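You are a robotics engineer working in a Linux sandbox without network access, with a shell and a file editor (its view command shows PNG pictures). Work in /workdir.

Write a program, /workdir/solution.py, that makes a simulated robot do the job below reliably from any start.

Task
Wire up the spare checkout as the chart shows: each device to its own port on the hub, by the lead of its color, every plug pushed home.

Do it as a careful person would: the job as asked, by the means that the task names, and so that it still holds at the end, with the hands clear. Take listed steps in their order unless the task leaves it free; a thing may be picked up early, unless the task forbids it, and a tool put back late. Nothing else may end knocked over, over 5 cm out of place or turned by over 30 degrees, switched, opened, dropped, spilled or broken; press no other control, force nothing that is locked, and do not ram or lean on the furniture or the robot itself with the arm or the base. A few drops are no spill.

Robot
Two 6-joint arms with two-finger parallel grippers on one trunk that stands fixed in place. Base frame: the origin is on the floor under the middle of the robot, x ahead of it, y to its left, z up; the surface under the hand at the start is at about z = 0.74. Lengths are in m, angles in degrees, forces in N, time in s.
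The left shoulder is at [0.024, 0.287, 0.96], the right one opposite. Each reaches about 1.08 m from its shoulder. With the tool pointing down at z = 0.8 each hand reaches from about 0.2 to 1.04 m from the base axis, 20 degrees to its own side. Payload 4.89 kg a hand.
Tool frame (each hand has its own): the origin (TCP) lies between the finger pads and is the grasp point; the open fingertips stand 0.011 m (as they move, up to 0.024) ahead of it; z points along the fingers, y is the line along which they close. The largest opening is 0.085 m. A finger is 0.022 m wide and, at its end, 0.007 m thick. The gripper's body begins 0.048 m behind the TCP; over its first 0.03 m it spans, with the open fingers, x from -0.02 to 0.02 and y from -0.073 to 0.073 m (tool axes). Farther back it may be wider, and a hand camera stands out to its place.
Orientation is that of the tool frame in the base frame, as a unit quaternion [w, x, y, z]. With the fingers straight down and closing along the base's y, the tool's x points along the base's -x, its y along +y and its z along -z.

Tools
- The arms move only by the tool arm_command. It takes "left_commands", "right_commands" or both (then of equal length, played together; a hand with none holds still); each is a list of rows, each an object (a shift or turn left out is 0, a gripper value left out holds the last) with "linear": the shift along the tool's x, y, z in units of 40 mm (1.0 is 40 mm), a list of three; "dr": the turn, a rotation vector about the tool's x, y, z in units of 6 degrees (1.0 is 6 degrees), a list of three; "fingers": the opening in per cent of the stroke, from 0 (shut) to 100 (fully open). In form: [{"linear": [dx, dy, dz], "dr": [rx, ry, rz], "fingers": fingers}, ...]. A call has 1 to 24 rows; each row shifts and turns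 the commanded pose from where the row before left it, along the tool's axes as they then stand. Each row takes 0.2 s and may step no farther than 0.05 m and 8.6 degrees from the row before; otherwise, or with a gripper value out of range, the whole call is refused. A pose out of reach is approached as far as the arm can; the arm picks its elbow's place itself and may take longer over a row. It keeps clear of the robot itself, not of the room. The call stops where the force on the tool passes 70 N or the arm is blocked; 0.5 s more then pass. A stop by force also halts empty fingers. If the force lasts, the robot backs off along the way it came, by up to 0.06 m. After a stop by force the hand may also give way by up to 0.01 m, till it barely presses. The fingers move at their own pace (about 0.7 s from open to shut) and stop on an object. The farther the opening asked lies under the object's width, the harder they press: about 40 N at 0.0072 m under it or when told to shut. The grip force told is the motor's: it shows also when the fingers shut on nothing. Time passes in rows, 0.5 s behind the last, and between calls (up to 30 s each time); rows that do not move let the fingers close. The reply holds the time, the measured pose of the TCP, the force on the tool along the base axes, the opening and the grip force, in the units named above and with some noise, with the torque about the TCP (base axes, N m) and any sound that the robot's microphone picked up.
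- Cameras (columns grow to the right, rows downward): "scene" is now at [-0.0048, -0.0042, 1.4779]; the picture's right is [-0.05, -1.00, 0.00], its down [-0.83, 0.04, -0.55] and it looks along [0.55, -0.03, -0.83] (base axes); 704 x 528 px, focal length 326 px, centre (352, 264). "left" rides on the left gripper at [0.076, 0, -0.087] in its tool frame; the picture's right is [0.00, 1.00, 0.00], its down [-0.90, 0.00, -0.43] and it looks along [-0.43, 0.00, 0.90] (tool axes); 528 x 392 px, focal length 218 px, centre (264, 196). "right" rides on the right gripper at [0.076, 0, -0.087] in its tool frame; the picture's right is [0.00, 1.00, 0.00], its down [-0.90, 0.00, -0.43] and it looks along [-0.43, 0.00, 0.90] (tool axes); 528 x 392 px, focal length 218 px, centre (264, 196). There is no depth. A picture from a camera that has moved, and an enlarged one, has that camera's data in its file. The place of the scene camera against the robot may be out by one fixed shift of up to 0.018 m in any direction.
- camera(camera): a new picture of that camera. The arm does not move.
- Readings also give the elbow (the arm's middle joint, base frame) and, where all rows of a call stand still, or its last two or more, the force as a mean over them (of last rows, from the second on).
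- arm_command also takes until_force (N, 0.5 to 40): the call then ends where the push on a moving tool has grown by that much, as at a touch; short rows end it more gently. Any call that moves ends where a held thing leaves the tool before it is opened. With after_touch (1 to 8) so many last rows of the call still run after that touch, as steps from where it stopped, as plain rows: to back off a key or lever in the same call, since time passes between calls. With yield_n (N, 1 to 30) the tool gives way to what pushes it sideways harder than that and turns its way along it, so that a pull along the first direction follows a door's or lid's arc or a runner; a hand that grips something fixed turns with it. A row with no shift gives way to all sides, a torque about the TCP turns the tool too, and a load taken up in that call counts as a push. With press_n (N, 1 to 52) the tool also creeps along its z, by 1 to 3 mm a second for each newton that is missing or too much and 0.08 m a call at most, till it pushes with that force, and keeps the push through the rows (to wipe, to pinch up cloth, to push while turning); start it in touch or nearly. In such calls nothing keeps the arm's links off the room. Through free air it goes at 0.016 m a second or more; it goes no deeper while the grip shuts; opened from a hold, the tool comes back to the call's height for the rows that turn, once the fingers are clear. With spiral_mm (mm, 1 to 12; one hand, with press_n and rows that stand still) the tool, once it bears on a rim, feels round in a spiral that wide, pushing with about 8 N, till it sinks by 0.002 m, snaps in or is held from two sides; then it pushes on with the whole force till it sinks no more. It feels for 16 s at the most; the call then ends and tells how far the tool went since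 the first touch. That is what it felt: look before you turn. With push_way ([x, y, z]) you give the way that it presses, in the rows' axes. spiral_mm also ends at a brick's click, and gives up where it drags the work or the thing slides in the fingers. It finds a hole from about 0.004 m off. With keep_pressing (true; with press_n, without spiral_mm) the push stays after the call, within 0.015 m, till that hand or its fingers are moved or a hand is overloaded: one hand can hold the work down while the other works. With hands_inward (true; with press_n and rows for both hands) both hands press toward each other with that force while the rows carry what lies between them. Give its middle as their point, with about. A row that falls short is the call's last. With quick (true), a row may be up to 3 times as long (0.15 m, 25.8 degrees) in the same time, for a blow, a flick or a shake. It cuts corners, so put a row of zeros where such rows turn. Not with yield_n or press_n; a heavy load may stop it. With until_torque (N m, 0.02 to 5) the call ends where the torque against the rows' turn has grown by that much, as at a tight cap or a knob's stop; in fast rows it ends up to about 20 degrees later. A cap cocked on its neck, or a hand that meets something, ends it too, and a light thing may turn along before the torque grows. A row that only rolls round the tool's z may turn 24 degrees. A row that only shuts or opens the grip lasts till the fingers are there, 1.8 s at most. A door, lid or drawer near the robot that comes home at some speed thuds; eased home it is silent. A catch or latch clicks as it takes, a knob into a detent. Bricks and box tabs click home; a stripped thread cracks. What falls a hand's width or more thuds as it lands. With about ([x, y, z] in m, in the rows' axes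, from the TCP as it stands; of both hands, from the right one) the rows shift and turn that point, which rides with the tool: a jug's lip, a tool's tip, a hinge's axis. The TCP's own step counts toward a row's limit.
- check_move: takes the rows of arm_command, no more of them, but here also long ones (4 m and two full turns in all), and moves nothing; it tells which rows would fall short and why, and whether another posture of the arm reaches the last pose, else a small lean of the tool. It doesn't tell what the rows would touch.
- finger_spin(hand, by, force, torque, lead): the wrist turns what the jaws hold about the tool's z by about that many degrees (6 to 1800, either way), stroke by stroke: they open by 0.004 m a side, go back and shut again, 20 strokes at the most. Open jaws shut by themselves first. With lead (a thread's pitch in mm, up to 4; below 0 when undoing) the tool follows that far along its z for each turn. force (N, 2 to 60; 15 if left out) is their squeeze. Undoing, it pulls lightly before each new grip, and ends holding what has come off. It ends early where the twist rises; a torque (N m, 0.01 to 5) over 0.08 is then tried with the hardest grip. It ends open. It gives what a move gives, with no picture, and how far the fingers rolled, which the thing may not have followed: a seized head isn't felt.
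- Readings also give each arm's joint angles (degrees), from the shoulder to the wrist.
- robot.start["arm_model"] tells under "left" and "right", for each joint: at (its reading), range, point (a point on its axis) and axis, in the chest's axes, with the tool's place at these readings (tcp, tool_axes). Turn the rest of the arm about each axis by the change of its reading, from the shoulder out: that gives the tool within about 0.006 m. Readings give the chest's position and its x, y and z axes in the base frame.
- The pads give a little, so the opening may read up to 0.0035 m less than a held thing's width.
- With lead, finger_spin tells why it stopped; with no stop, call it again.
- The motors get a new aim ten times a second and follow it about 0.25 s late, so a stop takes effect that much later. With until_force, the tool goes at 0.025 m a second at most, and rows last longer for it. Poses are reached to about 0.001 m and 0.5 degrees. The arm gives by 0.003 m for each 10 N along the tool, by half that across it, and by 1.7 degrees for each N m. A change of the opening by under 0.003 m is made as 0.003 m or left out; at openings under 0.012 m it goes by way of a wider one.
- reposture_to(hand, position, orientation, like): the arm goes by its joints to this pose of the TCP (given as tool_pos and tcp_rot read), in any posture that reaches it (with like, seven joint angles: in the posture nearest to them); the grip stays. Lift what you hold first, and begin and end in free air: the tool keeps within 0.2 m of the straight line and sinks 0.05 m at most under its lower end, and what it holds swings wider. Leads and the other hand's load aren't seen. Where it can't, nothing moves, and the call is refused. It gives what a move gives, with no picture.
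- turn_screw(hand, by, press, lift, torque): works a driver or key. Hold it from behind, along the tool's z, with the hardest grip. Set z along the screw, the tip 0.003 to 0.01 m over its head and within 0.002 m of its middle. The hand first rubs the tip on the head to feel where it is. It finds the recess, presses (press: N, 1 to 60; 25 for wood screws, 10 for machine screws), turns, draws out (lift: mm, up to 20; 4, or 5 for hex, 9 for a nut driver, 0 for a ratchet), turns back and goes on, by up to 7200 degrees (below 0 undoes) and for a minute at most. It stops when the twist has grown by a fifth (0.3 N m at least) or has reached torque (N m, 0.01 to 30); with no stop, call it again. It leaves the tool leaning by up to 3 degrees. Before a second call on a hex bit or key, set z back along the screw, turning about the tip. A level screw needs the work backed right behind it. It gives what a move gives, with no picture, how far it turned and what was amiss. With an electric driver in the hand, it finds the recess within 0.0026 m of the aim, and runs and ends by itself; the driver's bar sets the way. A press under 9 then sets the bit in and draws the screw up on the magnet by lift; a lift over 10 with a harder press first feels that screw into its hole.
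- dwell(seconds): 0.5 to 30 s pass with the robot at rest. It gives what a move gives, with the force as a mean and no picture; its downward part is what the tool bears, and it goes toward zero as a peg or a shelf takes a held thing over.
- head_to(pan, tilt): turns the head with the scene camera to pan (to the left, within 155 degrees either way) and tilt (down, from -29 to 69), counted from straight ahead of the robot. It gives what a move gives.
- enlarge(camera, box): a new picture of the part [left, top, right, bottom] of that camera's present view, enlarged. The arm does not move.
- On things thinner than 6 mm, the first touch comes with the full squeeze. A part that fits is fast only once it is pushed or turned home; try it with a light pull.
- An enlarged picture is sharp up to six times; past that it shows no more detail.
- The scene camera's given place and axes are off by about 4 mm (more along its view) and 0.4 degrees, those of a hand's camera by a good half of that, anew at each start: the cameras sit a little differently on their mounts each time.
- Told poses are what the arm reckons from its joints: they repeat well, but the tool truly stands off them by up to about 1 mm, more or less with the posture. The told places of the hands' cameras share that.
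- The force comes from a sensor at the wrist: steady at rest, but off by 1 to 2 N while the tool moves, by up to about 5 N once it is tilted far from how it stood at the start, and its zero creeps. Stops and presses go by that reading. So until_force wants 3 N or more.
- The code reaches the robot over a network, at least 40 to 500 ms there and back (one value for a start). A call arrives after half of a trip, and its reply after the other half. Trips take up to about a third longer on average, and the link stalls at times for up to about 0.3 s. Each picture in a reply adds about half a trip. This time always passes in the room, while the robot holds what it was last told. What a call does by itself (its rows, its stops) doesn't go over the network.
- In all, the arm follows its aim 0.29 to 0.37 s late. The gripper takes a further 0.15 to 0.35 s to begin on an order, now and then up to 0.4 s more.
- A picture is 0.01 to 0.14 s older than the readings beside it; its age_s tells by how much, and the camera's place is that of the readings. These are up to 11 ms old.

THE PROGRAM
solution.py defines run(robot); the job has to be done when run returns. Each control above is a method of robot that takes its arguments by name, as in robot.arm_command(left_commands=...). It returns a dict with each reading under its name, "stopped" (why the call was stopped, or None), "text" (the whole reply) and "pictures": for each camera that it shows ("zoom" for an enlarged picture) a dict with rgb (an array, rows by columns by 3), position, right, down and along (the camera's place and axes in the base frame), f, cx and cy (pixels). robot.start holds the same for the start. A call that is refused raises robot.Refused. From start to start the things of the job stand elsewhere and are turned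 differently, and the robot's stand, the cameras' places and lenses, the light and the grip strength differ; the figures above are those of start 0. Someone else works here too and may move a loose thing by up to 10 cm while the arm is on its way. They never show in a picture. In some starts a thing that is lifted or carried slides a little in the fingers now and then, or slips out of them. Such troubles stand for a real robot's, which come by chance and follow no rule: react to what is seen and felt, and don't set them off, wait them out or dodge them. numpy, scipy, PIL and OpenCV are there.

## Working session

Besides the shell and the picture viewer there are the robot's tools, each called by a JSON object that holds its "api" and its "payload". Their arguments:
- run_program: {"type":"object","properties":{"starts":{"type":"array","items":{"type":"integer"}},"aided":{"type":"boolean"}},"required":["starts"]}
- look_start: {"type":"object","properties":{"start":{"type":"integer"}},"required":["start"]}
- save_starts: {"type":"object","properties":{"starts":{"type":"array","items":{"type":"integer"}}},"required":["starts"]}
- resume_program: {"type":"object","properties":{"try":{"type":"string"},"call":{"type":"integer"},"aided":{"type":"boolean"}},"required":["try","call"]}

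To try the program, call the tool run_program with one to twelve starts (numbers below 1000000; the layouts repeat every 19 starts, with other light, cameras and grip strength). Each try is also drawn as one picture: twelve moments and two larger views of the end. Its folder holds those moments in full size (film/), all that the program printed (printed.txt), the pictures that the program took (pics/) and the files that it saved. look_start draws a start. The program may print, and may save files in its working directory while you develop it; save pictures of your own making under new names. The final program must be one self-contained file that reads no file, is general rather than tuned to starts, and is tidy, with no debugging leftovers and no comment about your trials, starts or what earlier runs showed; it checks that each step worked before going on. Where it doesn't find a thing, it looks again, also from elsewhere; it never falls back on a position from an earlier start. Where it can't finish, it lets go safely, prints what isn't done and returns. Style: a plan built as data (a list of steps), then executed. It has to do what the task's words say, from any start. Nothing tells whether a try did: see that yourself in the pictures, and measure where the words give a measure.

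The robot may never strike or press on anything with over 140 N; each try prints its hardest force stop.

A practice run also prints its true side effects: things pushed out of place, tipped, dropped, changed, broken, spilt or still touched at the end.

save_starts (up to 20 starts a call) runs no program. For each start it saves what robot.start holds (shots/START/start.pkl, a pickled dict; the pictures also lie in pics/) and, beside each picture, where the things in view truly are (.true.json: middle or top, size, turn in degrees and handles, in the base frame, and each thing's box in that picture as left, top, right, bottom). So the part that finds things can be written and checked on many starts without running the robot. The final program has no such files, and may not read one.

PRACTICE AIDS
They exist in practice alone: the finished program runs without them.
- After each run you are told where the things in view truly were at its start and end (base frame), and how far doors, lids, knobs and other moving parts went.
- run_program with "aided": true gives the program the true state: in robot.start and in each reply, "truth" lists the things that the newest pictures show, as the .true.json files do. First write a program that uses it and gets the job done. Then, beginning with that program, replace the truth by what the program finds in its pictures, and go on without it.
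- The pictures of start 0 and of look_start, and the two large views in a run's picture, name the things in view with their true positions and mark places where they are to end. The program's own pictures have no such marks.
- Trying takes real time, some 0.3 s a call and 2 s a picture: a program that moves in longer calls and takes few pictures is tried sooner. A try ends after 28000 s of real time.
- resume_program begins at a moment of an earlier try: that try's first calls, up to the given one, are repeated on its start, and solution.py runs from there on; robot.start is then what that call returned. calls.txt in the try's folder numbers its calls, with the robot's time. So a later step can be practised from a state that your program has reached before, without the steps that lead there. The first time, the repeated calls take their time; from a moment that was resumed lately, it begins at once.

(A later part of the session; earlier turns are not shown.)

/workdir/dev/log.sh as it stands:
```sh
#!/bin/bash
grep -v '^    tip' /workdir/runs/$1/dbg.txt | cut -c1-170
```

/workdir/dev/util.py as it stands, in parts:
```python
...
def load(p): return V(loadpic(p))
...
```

```bash
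cd /workdir/dev; cat p4_job.py
```

```text
# ---------------------------------------------------------------- the job

@dataclass(eq=False)
class Port:
    """A socket, the hand that serves it, and where the plug meant for it was last seen."""
    colour: str
    owner: str
    pose: Pose
    hand: Hand = None
    plug: Pose = None
    entered: bool = False
    wired: bool = False

    def __str__(self):
        return f'the {self.colour} port of the {self.owner}'

    @property
    def lead(self):
        return LEADS[self.colour]

    def seat(self, gap=0.0):
        """The pose of a plug that is in line with the port, its body that far from the face."""
        return self.pose.ahead(-self.lead.body[0] / 2 - gap)

    def gap(self, plug):
        return -self.seat().to(plug)[0]


class Checkout:
    """What is known of the checkout, and the steps that wire it up. A step that fails raises Trouble."""

    def __init__(self, robot):
        self.robot = robot
        self.hands = [Hand(robot, side) for side in ('left', 'right')]
        self.ports = []
        self.scene_error = np.zeros(3)

    @property
    def face_x(self):
        return np.median([port.pose.place[0] for port in self.ports])

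    def partner(self, port):
        return next(other for other in self.ports if other.colour == port.colour and other is not port)

    # ------------------------------------------------------------ keeping the hands out of the way

    def park(self, hand):
        if hand.is_at(hand.rest):
            return
        if self.ports and hand.pose.place[2] < PARK_PLACE[2] - 0.05:
            self.stand_back(hand, hand.pose.place[1])
        hand.rise_to(PARK_PLACE[2])
        hand.move(hand.rest)

    def stand_back(self, hand, y):
        """Hold the hand upright and open, high over the strip of table in front of the devices."""
        hand.rise_to(CARRY_Z + 0.04)
        hand.move(leaning([self.face_x - 0.1, y, TABLE_Z + 0.21], 0))
        hand.open_to(STROKE)

    def take_turn(self, hand):
        """Park the other hand, and bring this one in from where it is parked."""
        for other in self.hands:
            if other is not hand:
                self.park(other)
        if hand.is_at(hand.rest):
            hand.move(leaning([self.face_x - 0.1, hand.rest.place[1] / 2, PARK_PLACE[2] - 0.07], 0))

    def let_go(self):
        """Set down whatever a hand still holds, and lift the hand clear."""
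        for hand in self.hands:
            hand.note(self.robot.dwell(seconds=0.5))
            if hand.pose.place[2] > CARRY_Z + 0.06:
                continue
            if self.holding is hand and hand.opening > 0.002:
                back = min(0.0, self.face_x - 0.06 - hand.pose.place[0])
                hand.nudge(np.array([back, 0, 0]), FEEL_SPEED, until_force=25)
                hand.nudge(UP * (TABLE_Z + PAD_END - hand.pose.place[2]), FEEL_SPEED, until_force=4)
                hand.nudge(UP * 0.001)
            self.release(hand)

    def release(self, hand):
        if self.holding is hand:
            hand.open_to(hand.opening + GRIP_PLAY)
            self.holding = None
        hand.rise_to(CARRY_Z + 0.04, CARRY_SPEED)

    holding = None

    # ------------------------------------------------------------ finding the ports

    def scene_view(self, centre, zoom):
        whole = self.robot.camera(camera='scene')['pictures']['scene']
        view = View(whole, np.ones(3))
        box = zoom_box(view.size, view.project(centre), zoom)
        picture = self.robot.enlarge(camera='scene', box=box)['pictures']['zoom']
        return View(dict(picture, position=picture['position'] - self.scene_error), table_tint(picture))

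    def views_of_the_row(self):
        yield self.scene_view(WORK_CENTRE, 2.0)
        for share in (0.4, -0.4):
            yield self.scene_view(WORK_CENTRE + [0, share * WORK_HALF[1], 0], 3.2)
        for hand in self.hands:
            hand.move(Pose(hand.rest.place * [1, 0.4, 1], leaning((0, 0, 0), 10).axes))
            picture = hand.picture((0, 0, *HAND_PICTURE.tolist()))
            hand.move(hand.rest)
            yield View(picture, table_tint(picture))

    def find_ports(self):
        """Find the two frames of each colour; the hub's four are those that stand closest together."""
        found = {colour: [] for colour in LEADS}
        for view in self.views_of_the_row():
            frames = find_frames(view, WORK_CENTRE, WORK_HALF)
            row_x = np.median([place[0] for places in frames.values() for place in places[:2]] or [np.inf])
            for colour, places in frames.items():
                for place in places:
                    fresh = all(abs(place[1] - known[1]) > 0.06 for known in found[colour])
                    if fresh and abs(place[0] - row_x) < 0.012 and len(found[colour]) < 2:
                        found[colour].append(place)
            if all(len(places) == 2 for places in found.values()):
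                break
        else:
            raise Trouble('not all of the ports are to be seen')
        hub = min(itertools.product(*found.values()), key=lambda places: np.ptp(np.array(places)[:, 1]))
        middle = np.mean(list(found.values()), axis=(0, 1))
        self.ports = [Port(colour, 'hub' if place is on_hub else 'device', Pose.level(place),
                           self.hands[0 if np.mean(places, axis=0)[1] > middle[1] else 1])
                      for (colour, places), on_hub in zip(found.items(), hub) for place in places]
        self.ports.sort(key=lambda port: -port.pose.place[1])

    def calibrate(self, hand):
        """Balance the hand camera's colours on the table, and find its place from the open fingers."""
        self.take_turn(hand)
        hand.open_to(STROKE)
        middle = np.mean([port.pose.place[1] for port in self.ports if port.hand is hand])
        for sideways in (0, 0.08, -0.08):
            hand.move(leaning([self.face_x - 0.13, middle + sideways, TABLE_Z + 0.075], 0))
            picture = hand.picture(FINGER_BOX)
            hand.tint = table_tint(picture)
            hand.offset, matched = camera_offset(picture, hand.tint)
            dbg('calibrate', hand.side, hand.offset * 1e3, matched, hand.tint, pic='fingers')  #DBG
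            if matched > 0.7:
                return
        raise Trouble(f'the {hand.side} camera does not show the fingers clearly')

    def view_of_port(self, port, back=0.065):
        hand = port.hand
        self.take_turn(hand)
        hand.rise_to(port.pose.place[2] + 0.04)
        hand.move(port.pose @ leaning([-back, 0, 0.04], TILT))
        hand.open_to(STROKE)
        return hand.look(port.pose.place, 4.0)

    def measure(self, port):
        """Fix a port's pose from close by, with the camera that will guide the plug into it."""
        for back in (0.07, 0.09):
            view = self.view_of_port(port, back)
            for place in find_frames(view, port.pose.place, (0.04, 0.04))[port.colour][:2]:
                pose, matched = fit_port(view, port.colour, Pose.level(place), [0.004] * 3 + [0.01, 0.01, 1], 0.002)
                dbg('port', port, pose, matched, pic='port')  #DBG
                if matched > 0.8:
                    error, port.pose = port.pose.place - pose.place, pose
                    self.scene_error += error
                    for other in self.ports[self.ports.index(port) + 1:]:
                        other.pose = other.pose.shifted(-error)
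                    return
        raise Trouble(f'{port} does not show clearly')

    # ------------------------------------------------------------ finding the plugs

    def loose_plugs(self, view, colour):
        """Rough poses of the plugs of that colour that are in no port, from left to right."""
        ports = [port for port in self.ports if port.colour == colour]
        centre = np.array([self.face_x - 0.165, np.mean([port.pose.place[1] for port in ports])])
        plugs = []
        for plug, score in find_plugs(view, colour, centre, (0.15, 0.35)):
            if not any(port.entered and np.linalg.norm(
                    view.on_level(view.project(plug.place), port.pose.place[2]) - port.seat().place) < 0.025
                    for port in ports):
                plugs.append((plug, score))
        dbg('  loose', colour, plugs)  #DBG
        wanted = sum(not port.entered for port in ports)
        return sorted((plug for plug, _ in plugs[:wanted]), key=lambda plug: -plug.place[1])

    def allot(self, view, colour):
        """Give the left plug to the left port, so that the lead is not crossed. Tell whether all were seen."""
        ports = [port for port in self.ports if port.colour == colour and not port.entered]
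        plugs = self.loose_plugs(view, colour)
        if len(plugs) == len(ports):
            for port, plug in zip(ports, plugs):
                port.plug = plug
        return plugs

    def find_leads(self):
        for hand in self.hands:
            self.park(hand)
        view = self.scene_view([self.face_x - 0.1, np.mean([port.pose.place[1] for port in self.ports]), TABLE_Z], 1.9)
        for colour in LEADS:
            self.allot(view, colour)

    def views_of_the_leads(self, port):
        hand = port.hand
        y = np.mean([(other.plug or other.pose).place[1] for other in (port, self.partner(port)) if not other.entered])
        for sideways in (0, 0.1, -0.1):
            self.stand_back(hand, y + sideways)
            yield hand.look([self.face_x - 0.12, y, TABLE_Z], 1.0)
        self.park(hand)
        view = self.scene_view([self.face_x - 0.1, y, TABLE_Z], 2.0)
        self.take_turn(hand)
        yield view

    def spot_plug(self, port):
        """Find the plug for a port afresh, looking from further places while one of its lead is hidden."""
        wanted, fallback = 1 + (not self.partner(port).entered), None
        for view in self.views_of_the_leads(port):
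            plugs = self.allot(view, port.colour)
            dbg(None, pic='overview', view=view)  #DBG
            if len(plugs) == wanted:
                return port.plug
            fallback = plugs[0] if plugs else fallback
        if fallback is None:
            raise Blocked(f'no loose {port.colour} plug is to be seen')
        return fallback

    def examine(self, hand, colour, rough):
        """The exact pose of a lying plug, from just above it."""
        yaw = rough.yaw if abs(rough.yaw) < 45 else 0
        above = Pose.level(np.minimum(rough.place, [self.face_x - 0.04, np.inf, np.inf]), yaw)
        poses = [grip_pose(above, tilt, TABLE_Z + 0.055) for tilt in (TILT, LEAST_TILT, 0, -10, -20)]
        hover = next((pose for pose in poses if hand.reaches(pose)), None)
        if hover is None:
            raise Trouble(f'the {colour} plug is out of reach')
        hand.open_to(0.05)
        hand.move(hover)
        view = hand.look(rough.place, 3.2)
        for guess, _ in find_plugs(view, colour, rough.place, (0.02, 0.02))[:1]:
            plug, matched = fit_plug(view, colour, guess, [0.005, 0.005, 0.002, 4, 4, 10], 0.005)
            dbg('examine', colour, plug, matched, pic='examine')  #DBG
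            if matched > 0.5:
                return plug, view
        dbg('examine failed', pic='examine', view=view)  #DBG
        raise Trouble(f'the {colour} plug is no longer where it was seen')

    # ------------------------------------------------------------ handling a plug

    def grip(self, hand, colour, plug, tilt, bottom):
        """Shut the fingers on a plug's sides, above any cord that lies by it. Give its pose in the hand."""
        width = LEADS[colour].body[1]
        low = grip_pose(plug, tilt, bottom)
        hand.move(low.shifted(UP * 0.022))
        hand.open_to(width + GRIP_PLAY)
        if hand.glide(low, FEEL_SPEED, until_force=5)['stopped']:
            hand.nudge(UP * 0.001)
        for _ in range(2):
            dbg('  down', low.to(hand.pose) * [1e3, 1e3, 1e3, 1, 1, 1], hand.force)  #DBG
            if hand.pose.place[2] - low.place[2] > 0.006:
                raise Blocked(f'something lies in the way of the fingers at the {colour} plug')
            hand.open_to(0)
            self.holding = hand
            dbg('  shut', hand.opening, hand.force)  #DBG
            if abs(hand.opening - width) < 0.0013:
                return self.sight_in_hand(hand, colour, hand.pose.inverse() @ plug)
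            hand.open_to(width + GRIP_PLAY)
            self.holding = None
            hand.nudge(UP * CORD_THICKNESS)
        raise Blocked(f'the fingers do not shut on the {colour} plug alone')

    def sight_in_hand(self, hand, colour, held):
        """Where the plug now sits in the hand; it may have slid or swung between the pads."""
        view = hand.look((hand.pose @ held).place, 4.5)
        across = hand.pose.axes[:, 1]
        expected = hand.pose @ held
        guess = Pose.level(expected.place, expected.yaw) @ Pose.step([0, 0, 0, 0, -expected.rise, 0])
        best, most = None, 0.0
        for swing, slide in itertools.product((0, -15, 15), (0, -0.006, 0.006)):
            plug, matched = fit_plug(view, colour, guess @ Pose.step([slide, 0, 0, 0, swing, 0]),
                                     [0.004, 0.002, 0.003, 1, 8, 1.5], 0.004)
            if matched > most:
                best, most = plug, matched
                dbg('  in hand', expected.to(plug) * [1e3, 1e3, 1e3, 1, 1, 1], matched, pic='in hand')  #DBG
            if most > 0.6:
                break
        if most < 0.45:
            dbg(None, pic='in hand?', view=view)  #DBG
            raise Trouble(f'the {colour} plug does not show between the fingers')
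        return hand.pose.inverse() @ best

    def carry(self, hand, held, goal):
        """Take a held plug over the cords to a pose."""
        back = held.inverse()
        for plug in (hand.pose @ held, goal):
            hand.move(plug.shifted(UP * (CARRY_Z - plug.place[2])) @ back, CARRY_SPEED)
            if hand.opening < 0.008:
                raise Trouble('the plug has slipped out of the fingers')
        hand.move(goal @ back, CARRY_SPEED)

    def line_up(self, port, held):
        """Hold the plug in line with the port, its tip just short of it."""
        hand = port.hand
        for _ in range(3):
            before, held = held, self.sight_in_hand(hand, port.colour, held)
            tool = port.seat(port.lead.tip + 0.005) @ held.inverse()
            if foremost(port.seat() @ held.inverse(), hand.opening) > port.pose.place[0] + 0.002 \
                    or not LEAST_TILT - 2 < -tool.rise < MOST_TILT:
                raise Trouble(f'the {port.colour} plug has slid too far in the fingers')
            hand.move(tool, CARRY_SPEED)
            change = before.to(held)
            if np.linalg.norm(change[:3]) < 0.0015 and np.linalg.norm(change[3:]) < 2.5:
                break
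        return held

    def push(self, port, held):
        """Push in small steps, giving way sideways, until the plug snaps home or will go no further."""
        hand, axes = port.hand, port.pose.axes
        unloaded, pushes_left = hand.force, 40
        while pushes_left:
            tip = port.pose.inverse().apply((hand.pose @ held).ahead(port.lead.body[0] / 2 + port.lead.tip).place)
            load = (hand.force - unloaded) @ axes
            dbg('    tip', tip * 1e3, load)  #DBG
            if -load[0] > MOST_PUSH or (-load[0] > JAM_PUSH and tip[0] < 0.0005):
                break
            aside = -0.6 * tip[1:] if tip[0] < -0.001 else SIDE_GIVE * load[1:]
            reply = hand.nudge(axes @ np.r_[PUSH_STEP, aside])
            if reply['stopped']:
                break
            if reply.get('heard'): dbg('    heard', reply.get('heard'), load)  #DBG
            pushes_left = min(pushes_left - 1, 2 if 'snap' in reply.get('heard', '') else np.inf)
        for _ in range(4):
            push = (unloaded - hand.force) @ axes[:, 0]
            dbg('    ease', (hand.force - unloaded) @ axes, hand.pose)  #DBG
            if push < 6:
                break
            hand.nudge(-0.00025 * (push - 2) * axes[:, 0])
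        return tip[0] > 0.002

    def sight_in_port(self, view, port):
        """The pose of the plug that sits in the port, or None."""
        fits = [fit_plug(view, port.colour, port.seat(gap), [0.004, 0.001, 0.0005, 1, 2, 2], 0.003)
                for gap in (port.lead.tip / 2, 0)]
        plug, matched = max(fits, key=lambda fit: fit[1])
        dbg('  in port', port, port.seat().to(plug) * [1e3, 1e3, 1e3, 1, 1, 1], matched, pic='in port')  #DBG
        return plug if matched > 0.55 else None

    def press_home(self, port, held):
        """Push the plug in, let go, and see that it has stayed home."""
        hand = port.hand
        port.entered = self.push(port, held)
        if not port.entered:
            raise Trouble(f'the plug does not enter {port}')
        hand.open_to(port.lead.body[1] + GRIP_PLAY + 0.002)
        self.holding = None
        plug = self.sight_in_port(hand.look(port.seat().place, 4.0), port)
        self.release(hand)
        port.wired = plug is not None and port.gap(plug) < SEATED_GAP
        if not port.wired:
            raise Trouble(f'the plug is not home in {port}')

    # ------------------------------------------------------------ the steps at a port

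    def connect(self, port):
        hand = port.hand
        self.take_turn(hand)
        if port.entered:
            plug = self.check(port)
            if port.wired:
                return
            if plug is not None:
                return self.press_home(port, self.grip(hand, port.colour, plug, TILT, plug.place[2] - 0.008))
        plug, view = self.examine(hand, port.colour, self.spot_plug(port))
        bottom = max(TABLE_Z, plug.place[2] - port.lead.body[2] / 2 - 0.001) + 0.0012
        tilts = [tilt + plug.rise for tilt in (TILT, 12, LEAST_TILT + 1)]
        tilt = next((tilt for tilt in tilts if hand.reaches(grip_pose(plug, tilt, bottom))), None)
        if tilt is None:
            raise Trouble(f'the {port.colour} plug is out of reach')
        held = self.grip(hand, port.colour, plug, tilt, bottom)
        self.carry(hand, held, port.seat(port.lead.tip + 0.012))
        self.press_home(port, self.line_up(port, held))

    def check(self, port):
        """Look whether the port's plug is home. Give the pose of the plug that sits in it, if any."""
        plug = self.sight_in_port(self.view_of_port(port), port)
        port.entered = plug is not None
        port.wired = port.entered and port.gap(plug) < SEATED_GAP
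        return plug


# ---------------------------------------------------------------- the plan

Step = namedtuple('Step', 'action subjects')


def wiring_order(ports):
    """The order in which the fewest plugs get buried under the cords of those that are already in."""
    def burial(first, later):
        if later.plug is None:
            return 0.0
        distance = first.pose.place - later.plug.place
        return np.exp(-(distance[1] / 0.03) ** 2) * np.clip(1.5 - distance[0] / 0.15, 0.2, 1)

    costs = {pair: burial(*pair) for pair in itertools.permutations(ports, 2)}

    def cost(order):
        changes = sum(first.hand is not later.hand for first, later in zip(order, order[1:]))
        return sum(costs[pair] for pair in itertools.combinations(order, 2)) + 0.03 * changes

    return min(itertools.permutations(ports), key=cost)


def search_plan(job):
    return [Step(job.park, [hand]) for hand in job.hands] + [Step(job.find_ports, [])]


def survey_plan(job):
    plan = []
    for hand in job.hands:
        plan.append(Step(job.calibrate, [hand]))
        plan += [Step(job.measure, [port]) for port in job.ports if port.hand is hand]
    return plan + [Step(job.find_leads, [])]


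def wiring_plan(job):
    plan = [Step(job.connect, [port]) for port in wiring_order([port for port in job.ports if not port.wired])]
    return plan + [Step(job.check, [port]) for port in job.ports]


def execute(job, plan):
    """Run the steps. One that fails is tried again: at once, or after the like steps if it is blocked."""
    queue, complete = deque((step, 1) for step in plan), True
    while queue:
        step, attempt = queue.popleft()
        dbg('STEP', step.action.__name__, *[getattr(subject, 'side', subject) for subject in step.subjects], attempt)  #DBG
        try:
            step.action(*step.subjects)
        except (Trouble, job.robot.Refused) as trouble:
            print(f'{step.action.__name__}, attempt {attempt}: {trouble}')
            dbg('TROUBLE', trouble)  #DBG
            job.let_go()
            like = sum(other.action == step.action for other, _ in queue)
            if attempt < ATTEMPTS:
                queue.insert(like if isinstance(trouble, Blocked) else 0, (step, attempt + 1))
            else:
                complete = False
    return complete


def run(robot):
    job = Checkout(robot)
    DBG['robot'] = robot  #DBG
    if execute(job, search_plan(job)) and execute(job, survey_plan(job)):
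        for _ in range(ROUNDS):
            execute(job, wiring_plan(job))
            if all(port.wired for port in job.ports):
                break
    execute(job, [Step(job.park, [hand]) for hand in job.hands])
    missing = [str(port) for port in job.ports if not port.wired]
    if not job.ports:
        print('Not done: the ports were not found, so nothing is wired.')
    elif missing:
        print('Not done: no plug is home in ' + ', '.join(missing) + '.')
    else:
        print('Done: all eight plugs are home.')
```

```bash
cd /workdir; ls runs | tr '\n' ' '; echo; ls runs/009_start8 runs/009_start8/film; cat dev/pics.py dev/mont.py dev/stats.py; dev/log.sh 009_start8 | head -150
```

```text
002_start1 003_start0 004_start0 005_start0 006_start0 007_start1 007_start10 007_start13 007_start14 007_start2 007_start4 007_start5 007_start6 007_start7 007_start8 008_start0 009_start1 009_start10 009_start13 009_start14 009_start2 009_start4 009_start5 009_start6 009_start7 009_start8 
runs/009_start8:
calls.txt
dbg
dbg.txt
film
film.png
pics
printed.txt
solution.py

runs/009_start8/film:
00_0s.png
01_18s.png
02_51s.png
03_71s.png
04_94s.png
05_121s.png
06_169s.png
07_210s.png
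08_265s.png
09_330s.png
10_452s.png
11_517s.png
import sys,glob; sys.path.insert(0,'/workdir/dev')
from mont import *
# usage: pics.py cols scale run:idx,idx ...
cols,scale=int(sys.argv[1]),float(sys.argv[2]); ims=[];labels=[]
for a in sys.argv[3:]:
    run,idx=a.split(':')
    for i in idx.split(','):
        if i=='end': f=sorted(glob.glob(f'/workdir/runs/{run}/film/*.png'))[-1]; im=Image.open(f).convert('RGB').crop((180,170,540,400)).resize((528,337),Image.LANCZOS)
        else: f=glob.glob(f'/workdir/runs/{run}/dbg/{int(i):03d}_*.jpg')[0]; im=Image.open(f)
        ims.append(im.resize((int(im.width*scale),int(im.height*scale)),Image.LANCZOS)); labels.append(run+' '+f.split('/')[-1])
mont(ims,cols,'/workdir/dev/a.png',labels)
import sys
from PIL import Image, ImageDraw
def mont(ims, cols, out, labels=None):
    w=max(i.width for i in ims); h=max(i.height for i in ims)
    rows=(len(ims)+cols-1)//cols
    M=Image.new('RGB',(w*cols,h*rows))
    for k,i in enumerate(ims):
        i=i.copy()
        if labels: ImageDraw.Draw(i).text((3,3),str(labels[k]),fill=(255,0,255))
        M.paste(i,((k%cols)*w,(k//cols)*h))
    M.save(out)
import sys,re,glob,numpy as np
np.set_printoptions(linewidth=200,suppress=True,precision=2)
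num=lambda s:[float(x) for x in re.findall(r'-?\d+\.?\d*(?:e-?\d+)?',s)]
A=[];B=[];P=[];H=[]
for d in sorted(sum([glob.glob(f'/workdir/runs/{a}*') for a in sys.argv[1:]],[])):
    step='';tips=[];name=d.split('/')[-1]
    for l in open(d+'/dbg.txt'):
        if l.startswith('STEP'): step=l.strip(); tips=[]
        if l.startswith('    tip'): tips.append(num(l))
        if l.startswith('  in hand'): H.append(num(l)[:7])
        if l.startswith('    ease') and tips:
            t=np.array(tips); k=np.argmin(abs(t[:,0]-0.5))
            P.append((-t[:,3].min(),t[-1,0]-(12 if 'yellow' in step else 8),abs(t[:,4]).max(),abs(t[:,5]).max(),max([0]+[-r[3] for r in t if r[0]<0.5]),len(t))); tips=[]
        if l.startswith('  in port'):
            v=num(l)[:7]; (B if 'check' in step else A).append(v)
            if abs(v[5])>1.8 or abs(v[4])>1.8 or v[0]<-1.1 or v[6]<.85: print(name,step[5:14],l.strip()[8:])
for n,X in (('after push',A),('check',B),('push: max, last depth, side, up, early, steps',P),('in hand',H)):
    X=np.array(X); print(n,len(X)); print('  mean',X.mean(0),'\n  min ',X.min(0),'\n  max ',X.max(0))
STEP park left 1
STEP park right 1
STEP find_ports 1
STEP calibrate left 1
calibrate left [-0.73 -0.77 1.30] 1 [1.10 1.02 0.87] <1>
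STEP measure the green port of the device 1
port the green port of the device [597.4 215.7 772.4 | 0.0 0.0 -0.3] 1 <2>
STEP measure the blue port of the device 1
port the blue port of the device [597.3 96.7 772.7 | 0.0 0.0 -0.3] 1 <3>
STEP measure the green port of the hub 1
port the green port of the hub [598.0 -0.6 772.6 | 0.0 0.0 -0.3] 1 <4>
STEP measure the blue port of the hub 1
port the blue port of the hub [597.7 -46.3 772.4 | 0.0 0.0 -0.3] 1 <5>
STEP calibrate right 1
calibrate right [0.07 1.42 -2.87] 1 [1.09 1.03 0.88] <6>
STEP measure the yellow port of the hub 1
port the yellow port of the hub [597.3 -93.4 772.5 | -0.0 0.0 0.1] 1 <7>
STEP measure the red port of the hub 1
port the red port of the hub [597.5 -139.6 772.6 | -0.0 0.0 -0.0] 1 <8>
STEP measure the yellow port of the device 1
port the yellow port of the device [597.6 -238.5 772.2 | -0.0 0.0 -0.0] 1 <9>
STEP measure the red port of the device 1
port the red port of the device [597.4 -353.7 772.7 | -0.0 0.0 0.1] 1 <10>
STEP find_leads 1
  loose green (([502.5 235.6 746.5 | 0.0 0.0 -7.5] 0.9602) ([480.5 133.6 746.5 | 0.0 0.0 -7.5] 0.96))
  loose blue (([475.5 -23.8 746.5 | 0.0 0.0 -15.0] 0.9435) ([507.5 77.2 746.5 | 0.0 0.0 -15.0] 0.9376))
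  loose yellow (([481.5 25.1 747.5 | 0.0 0.0 0.0] 0.9848) ([490.5 -83.9 747.5 | 0.0 0.0 0.0] 0.9825))
  loose red (([441.5 -393.6 746.5 | 0.0 0.0 -15.0] 0.9675) ([463.5 -291.6 746.5 | 0.0 0.0 -15.0] 0.9648))
STEP connect the red port of the hub 1
  loose red (([441.5 -391.6 746.5 | 0.0 0.0 -15.0] 0.9435) ([463.5 -288.6 746.5 | 0.0 0.0 -7.5] 0.9079))
 <11>
examine red [463.8 -288.9 746.2 | -0.2 -0.1 -12.4] 1 <12>
  down [-0.22 -0.04 -0.51 0.12 0.05 0.18] [0.50 0.00 -0.60]
  shut 0.0209 [0.60 -0.20 0.00]
  in hand [-0.62 -0.64 0.75 0.11 0.93 -0.52] 0.6647 <13>
  in hand [0.12 0.01 -0.12 0.01 -0.40 -0.04] 0.6845 <14>
    heard snap [-9.70 -0.80 1.70]
    ease [-17.40 -0.80 1.30] [577.4 -139.1 794.2 | 179.3 14.5 -180.0]
    ease [-8.00 0.90 -1.30] [577.3 -139.1 794.0 | 179.3 14.9 -179.7]
    ease [-4.70 0.90 -1.10] [577.2 -139.2 794.0 | 179.3 15.1 -179.7]
  in port the red port of the hub [0.35 0.19 0.13 0.30 0.26 0.22] 0.9597 <15>
STEP connect the red port of the device 1
  loose red (([447.5 -385.6 746.5 | 0.0 0.0 -67.5] 0.9325))
 <16>
examine red [447.8 -385.0 746.4 | -0.2 -0.1 -68.7] 1 <17>
  down [-0.39 -0.38 0.47 0.20 0.06 0.20] [0.70 -0.30 0.20]
  shut 0.0211 [1.00 -0.40 0.10]
  in hand [-0.62 -0.76 0.55 0.14 0.73 -0.61] 0.6686 <18>
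  in hand [-0.72 -0.06 0.27 -0.03 -0.20 -0.18] 0.6941 <19>
    heard snap [-26.10 0.03 3.20]
    ease [-26.20 0.13 1.20] [578.8 -353.1 793.6 | 179.9 14.0 -179.7]
    ease [-8.30 1.11 -3.10] [578.6 -353.2 793.4 | 179.8 14.5 -179.4]
    ease [-5.10 1.21 -2.90] [578.6 -353.3 793.3 | 179.8 14.7 -179.4]
  in port the red port of the device [0.36 0.15 0.03 0.22 0.43 0.26] 0.9133 <20>
STEP connect the yellow port of the device 1
  loose yellow (([493.5 -84.9 747.5 | 0.0 0.0 0.0] 0.9926) ([482.5 23.1 747.5 | 0.0 0.0 0.0] 0.9763))
 <21>
examine yellow [491.6 -85.0 747.4 | -0.2 0.4 -0.1] 1 <22>
  down [-0.00 0.04 0.22 0.30 -0.09 -0.19] [0.60 0.40 -0.50]
  shut 0.0161 [0.70 0.20 -0.40]
  in hand [-0.62 -0.68 0.36 0.00 0.24 0.07] 0.6494 <23>
  in hand [-0.36 0.09 0.50 -0.18 0.54 -0.08] 0.6494 <24>
    heard snap [-8.60 0.29 -0.30]
    ease [-18.00 -0.92 1.30] [577.5 -238.0 792.1 | 180.0 14.7 180.0]
    ease [-5.60 0.90 -1.40] [577.4 -238.0 791.9 | 179.9 15.1 180.0]
  in port the yellow port of the device [0.44 0.05 0.24 0.03 0.06 0.02] 0.9044 <25>
STEP connect the yellow port of the hub 1
  loose yellow (([480.5 25.1 747.5 | 0.0 0.0 52.5] 0.9847))
 <26>
examine yellow [480.6 25.1 747.3 | -0.0 0.2 52.9] 1 <27>
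  down [-0.40 -0.03 0.24 0.08 -0.09 -0.04] [0.40 -0.10 -0.70]
  shut 0.0161 [0.30 -0.10 -0.60]
  in hand [-0.13 0.05 0.73 0.12 0.53 -0.10] 0.6299 <28>
  stopped: stopped in row 3 (right hand): the held thing left the tool; the commanded pose is now the measured one [477.0 20.9 813.3 | -179.9 14.9 -127.0] [0.10 0.00 -1.1
TROUBLE the right hand stopped in row 3 (right hand): the held thing left the tool; the commanded pose is now the measured one
STEP connect the yellow port of the hub 2
  loose yellow (([488.5 30.1 747.5 | 0.0 0.0 60.0] 0.9883))
 <29>
examine yellow [488.3 30.2 747.4 | 0.2 0.1 60.1] 1 <30>
  down [0.18 -0.37 0.30 0.08 -0.19 -0.08] [0.40 -0.30 -1.30]
  shut 0.0161 [0.30 -0.30 -0.90]
  in hand [-0.01 -0.73 0.51 -0.40 0.71 -0.06] 0.634 <31>
  in hand [-0.24 0.15 0.33 -0.10 0.20 0.39] 0.634 <32>
    heard snap [-9.20 -0.79 1.70]
    ease [-15.20 -2.29 2.10] [576.4 -92.7 792.9 | 179.7 14.9 179.9]
    ease [-5.40 0.11 -0.40] [576.3 -92.8 792.7 | 179.6 15.3 179.8]
  in port the yellow port of the hub [0.51 0.11 -0.00 0.32 -0.11 -0.13] 0.9478 <33>
STEP connect the blue port of the hub 1
  loose blue (([531.5 -111.8 746.5 | 0.0 0.0 -7.5] 0.9072) ([512.5 72.2 746.5 | 0.0 0.0 15.0] 0.8941))
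 <34>
examine blue [529.6 -110.0 747.7 | 0.5 6.7 -8.4] 1 <35>
  down [0.84 -0.25 0.91 0.01 0.36 0.31] [-0.20 0.90 0.60]
  shut 0.018 [0.80 2.90 0.20]
  in hand [4.34 -0.01 -0.48 0.04 -6.51 -0.74] 0.5389 <36>
  in hand [4.46 -0.01 -0.58 0.04 -6.66 -0.72] 0.5503 <37>
  in hand [0.87 -0.17 -0.57 0.35 -0.98 0.36] 0.5385 <38>
    heard snap [-33.69 -2.27 -6.20]
    ease [-36.21 1.62 3.90] [577.2 -46.1 792.8 | -179.5 5.0 -179.9]
    ease [-13.99 -1.77 -0.90] [577.0 -46.0 792.5 | -179.3 5.7 -179.9]
    ease [-5.49 -1.63 -2.30] [576.8 -45.9 792.3 | -179.2 6.1 -179.8]
  in port the blue port of the hub [0.03 -1.20 0.63 -0.34 1.82 4.38] 0.9338 <39>
STEP connect the green port of the hub 1
  loose green (([483.5 130.6 746.5 | 0.0 0.0 -15.0] 0.949) ([506.5 231.6 746.5 | 0.0 0.0 -15.0] 0.9269))
 <40>
examine green [483.0 131.0 745.3 | 0.0 -0.1 -12.7] 1 <41>
  down [-0.18 -0.32 0.10 0.15 -0.40 0.15] [-0.20 -0.30 0.20]
  shut 0.018 [-0.40 -0.60 0.30]
  in hand [-1.51 -0.60 1.61 0.04 0.96 -0.39] 0.6111 <42>
  in hand [0.11 0.11 -1.26 -0.01 -5.70 0.04] 0.6294 <43>
  in hand [0.04 -0.11 -0.29 -0.03 -0.13 0.12] 0.6568 <44>
    heard snap [-17.60 0.80 1.80]
    ease [-18.70 0.59 0.40] [580.6 -0.5 795.0 | 179.9 9.5 179.9]
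    ease [-7.10 0.86 -1.90] [580.5 -0.5 794.9 | 179.9 9.8 179.9]
    ease [-4.40 0.47 -2.30] [580.4 -0.5 794.8 | 179.9 10.0 179.9]
  in port the green port of the hub [-0.14 0.13 -0.04 0.02 -0.17 0.20] 0.9474 <45>
STEP connect the blue port of the device 1
  loose blue (([512.5 72.2 746.5 | 0.0 0.0 15.0] 0.8834))
 <46>
examine blue [510.2 71.8 746.2 | 0.3 -0.1 18.2] 1 <47>
  down [-0.13 -0.72 -0.01 0.11 0.08 0.28] [-0.20 0.30 0.10]
  shut 0.018 [0.00 0.40 -0.10]
  in hand [-1.15 -0.86 1.69 -0.01 -3.64 -0.38] 0.5325 <48>
  in hand [-0.98 -0.83 1.55 0.01 -3.83 -0.29] 0.5412 <49>
  in hand [-1.02 -0.84 1.58 0.01 -3.80 -0.30] 0.5471 <50>
  in hand [-0.52 0.01 -0.33 -0.14 5.10 -0.04] 0.6667 <51>
  in hand [0.44 0.01 0.13 -0.15 -0.33 -0.08] 0.6667 <52>
    heard snap [-19.00 -0.49 2.40]
    ease [-20.30 -1.00 2.00] [577.2 96.8 793.3 | -179.9 14.8 179.8]
    ease [-8.30 -0.24 -0.20] [577.1 96.8 793.2 | -179.9 15.1 179.9]
    ease [-2.29 -1.91 -1.70] [577.1 96.8 793.1 | -179.8 15.2 -180.0]
  in port the blue port of the device [-0.14 0.19 0.20 0.35 0.15 0.23] 0.951 <53>
STEP connect the green port of the device 1
  loose green (([510.5 226.6 746.5 | 0.0 0.0 45.0] 0.9339))
 <54>
examine green [510.2 225.7 745.3 | 0.0 0.0 48.0] 1 <55>
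  down [0.09 -0.12 -0.19 -0.18 0.06 -0.14] [-0.30 -0.50 0.20]
  shut 0.018 [-0.30 -0.30 0.20]
  in hand [-0.53 0.85 1.09 0.10 0.31 0.19] 0.5901 <56>
  in hand [-0.70 0.84 1.24 0.09 0.48 0.19] 0.6025 <57>
  in hand [-0.26 -0.99 0.16 -0.06 -0.30 0.02] 0.6398 <58>
    heard snap [-17.10 0.41 0.90]
    ease [-22.01 1.78 0.40] [577.5 215.9 793.9 | -179.8 13.9 179.8]
    ease [-6.20 -0.83 -2.60] [577.3 216.0 793.7 | -179.7 14.4 179.5]
    ease [-3.11 0.98 -3.20] [577.3 216.0 793.6 | -179.7 14.6 179.5]
  in port the green port of the device [-0.20 0.18 0.21 -0.05 0.55 -0.06] 0.9161 <59>
STEP check the green port of the device 1
  in port the green port of the device [-0.65 -0.04 0.36 -0.04 0.49 -0.00] 0.9612 <60>
STEP check the blue port of the device 1
  in port the blue port of the device [-0.89 -0.19 0.61 0.18 0.09 0.22] 0.9712 <61>
STEP check the green port of the hub 1
```

View /workdir/start0/pics/000_scene.png

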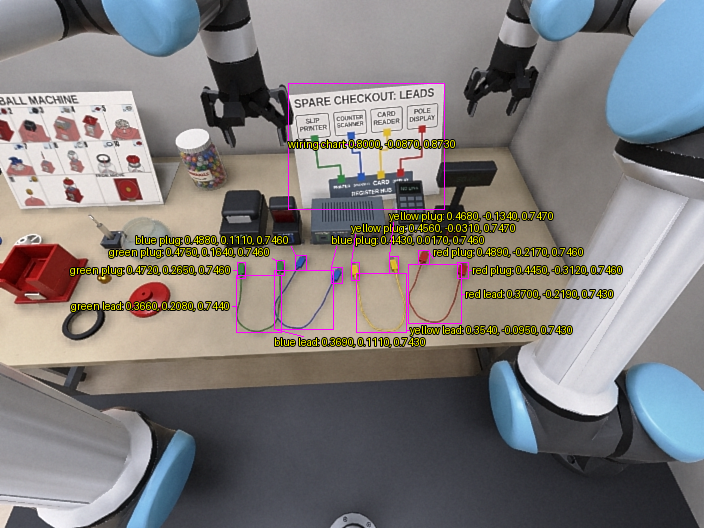

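```bash
cd /workdir; python - <<'E'
import json,glob,numpy as np
f=sorted(glob.glob('shots/3/pics/*scene*.true.json'))[0]
T=json.load(open(f))
print(type(T), (T if isinstance(T,list) else T.get('things',T))[:3] if isinstance(T,list) else list(T.items())[:2])
E
ls shots/3 shots/3/pics
```

```text
<class 'dict'> [('time_s', 0.0), ('things', [{'name': 'green lead', 'centre': [0.407, 0.268, 0.743], 'corners': [[0.343, 0.254, 0.742], [0.465, 0.187, 0.746], [0.505, 0.283, 0.746], [0.382, 0.323, 0.742]], 'top_z': 0.746, 'box': [205, 262, 268, 322]}, {'name': 'green plug', 'centre': [0.486, 0.179, 0.746], 'size': [0.018, 0.012, 0.049], 'yaw': -113.0, 'tilt': 90, 'foot_top_z': [0.74, 0.752], 'box': [266, 259, 278, 275]}, {'name': 'green plug', 'centre': [0.525, 0.275, 0.746], 'size': [0.018, 0.012, 0.049], 'yaw': -113.0, 'tilt': 90, 'foot_top_z': [0.74, 0.752], 'box': [229, 247, 243, 263]}, {'name': 'blue lead', 'centre': [0.354, 0.015, 0.744], 'corners': [[0.29, 0.008, 0.743], [0.402, -0.072, 0.746], [0.454, 0.021, 0.746], [0.336, 0.072, 0.742]], 'top_z': 0.746, 'box': [311, 276, 374, 340]}, {'name': 'blue plug', 'centre': [0.422, -0.082, 0.746], 'size': [0.018, 0.012, 0.049], 'yaw': -117.0, 'tilt': 89, 'foot_top_z': [0.74, 0.753], 'box': [371, 277, 383, 294]}, {'name': 'blue plug', 'centre': [0.474, 0.01, 0.746], 'size': [0.018, 0.012, 0.049], 'yaw': -119.0, 'tilt': 90, 'foot_top_z': [0.74, 0.752], 'box': [333, 261, 345, 277]}, {'name': 'yellow lead', 'centre': [0.397, -0.083, 0.743], 'corners': [[0.341, -0.111, 0.742], [0.481, -0.139, 0.747], [0.482, -0.034, 0.747], [0.345, -0.048, 0.742]], 'top_z': 0.747, 'box': [355, 265, 402, 322]}, {'name': 'yellow plug', 'centre': [0.507, -0.036, 0.747], 'size': [0.016, 0.014, 0.053], 'yaw': -93.0, 'tilt': 90, 'foot_top_z': [0.74, 0.754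], 'box': [353, 249, 360, 267]}, {'name': 'yellow plug', 'centre': [0.506, -0.14, 0.747], 'size': [0.016, 0.014, 0.053], 'yaw': -92.0, 'tilt': 90, 'foot_top_z': [0.74, 0.754], 'box': [394, 248, 401, 265]}, {'name': 'red lead', 'centre': [0.429, -0.317, 0.743], 'corners': [[0.376, -0.351, 0.742], [0.511, -0.374, 0.746], [0.516, -0.27, 0.746], [0.392, -0.272, 0.742]], 'top_z': 0.746, 'box': [446, 253, 495, 306]}, {'name': 'red plug', 'centre': [0.539, -0.271, 0.746], 'size': [0.021, 0.012, 0.049], 'yaw': -93.0, 'tilt': 90, 'foot_top_z': [0.74, 0.752], 'box': [441, 238, 451, 253]}, {'name': 'red plug', 'centre': [0.534, -0.375, 0.746], 'size': [0.021, 0.012, 0.049], 'yaw': -93.0, 'tilt': 90, 'foot_top_z': [0.74, 0.752], 'box': [480, 239, 491, 254]}, {'name': 'globe', 'centre': [0.598, 0.505, 0.788], 'size': [0.119, 0.119, 0.096], 'yaw': 90.0, 'tilt': 0, 'foot_top_z': [0.74, 0.836], 'box': [118, 201, 171, 250]}, {'name': 'gumball refill jar', 'centre': [0.878, 0.41, 0.815], 'size': [0.104, 0.104, 0.151], 'yaw': -102.0, 'tilt': 0, 'foot_top_z': [0.74, 0.891], 'box': [182, 123, 227, 178]}, {'name': 'machine lid', 'centre': [0.448, 0.48, 0.755], 'size': [0.097, 0.097, 0.031], 'yaw': 90.0, 'tilt': 0, 'foot_top_z': [0.74, 0.771], 'box': [124, 267, 168, 302]}, {'name': 'center rod', 'centre': [0.633, 0.625, 0.799], 'size': [0.016, 0.016, 0.11], 'yaw': 90.0, 'tilt': 0, 'foot_top_z': [0.744, 0.854], 'box': [87, 198, 112, 225]}])]
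shots/3:
pics
start.pkl

shots/3/pics:
000_left.json
000_left.png
000_left.true.json
000_right.json
000_right.png
000_right.true.json
000_scene.json
000_scene.png
000_scene.true.json
```

```bash
cd /workdir; python dev/pics.py 3 1.0 009_start8:13,14,15,35,38,39
```

```text
(no output)
```

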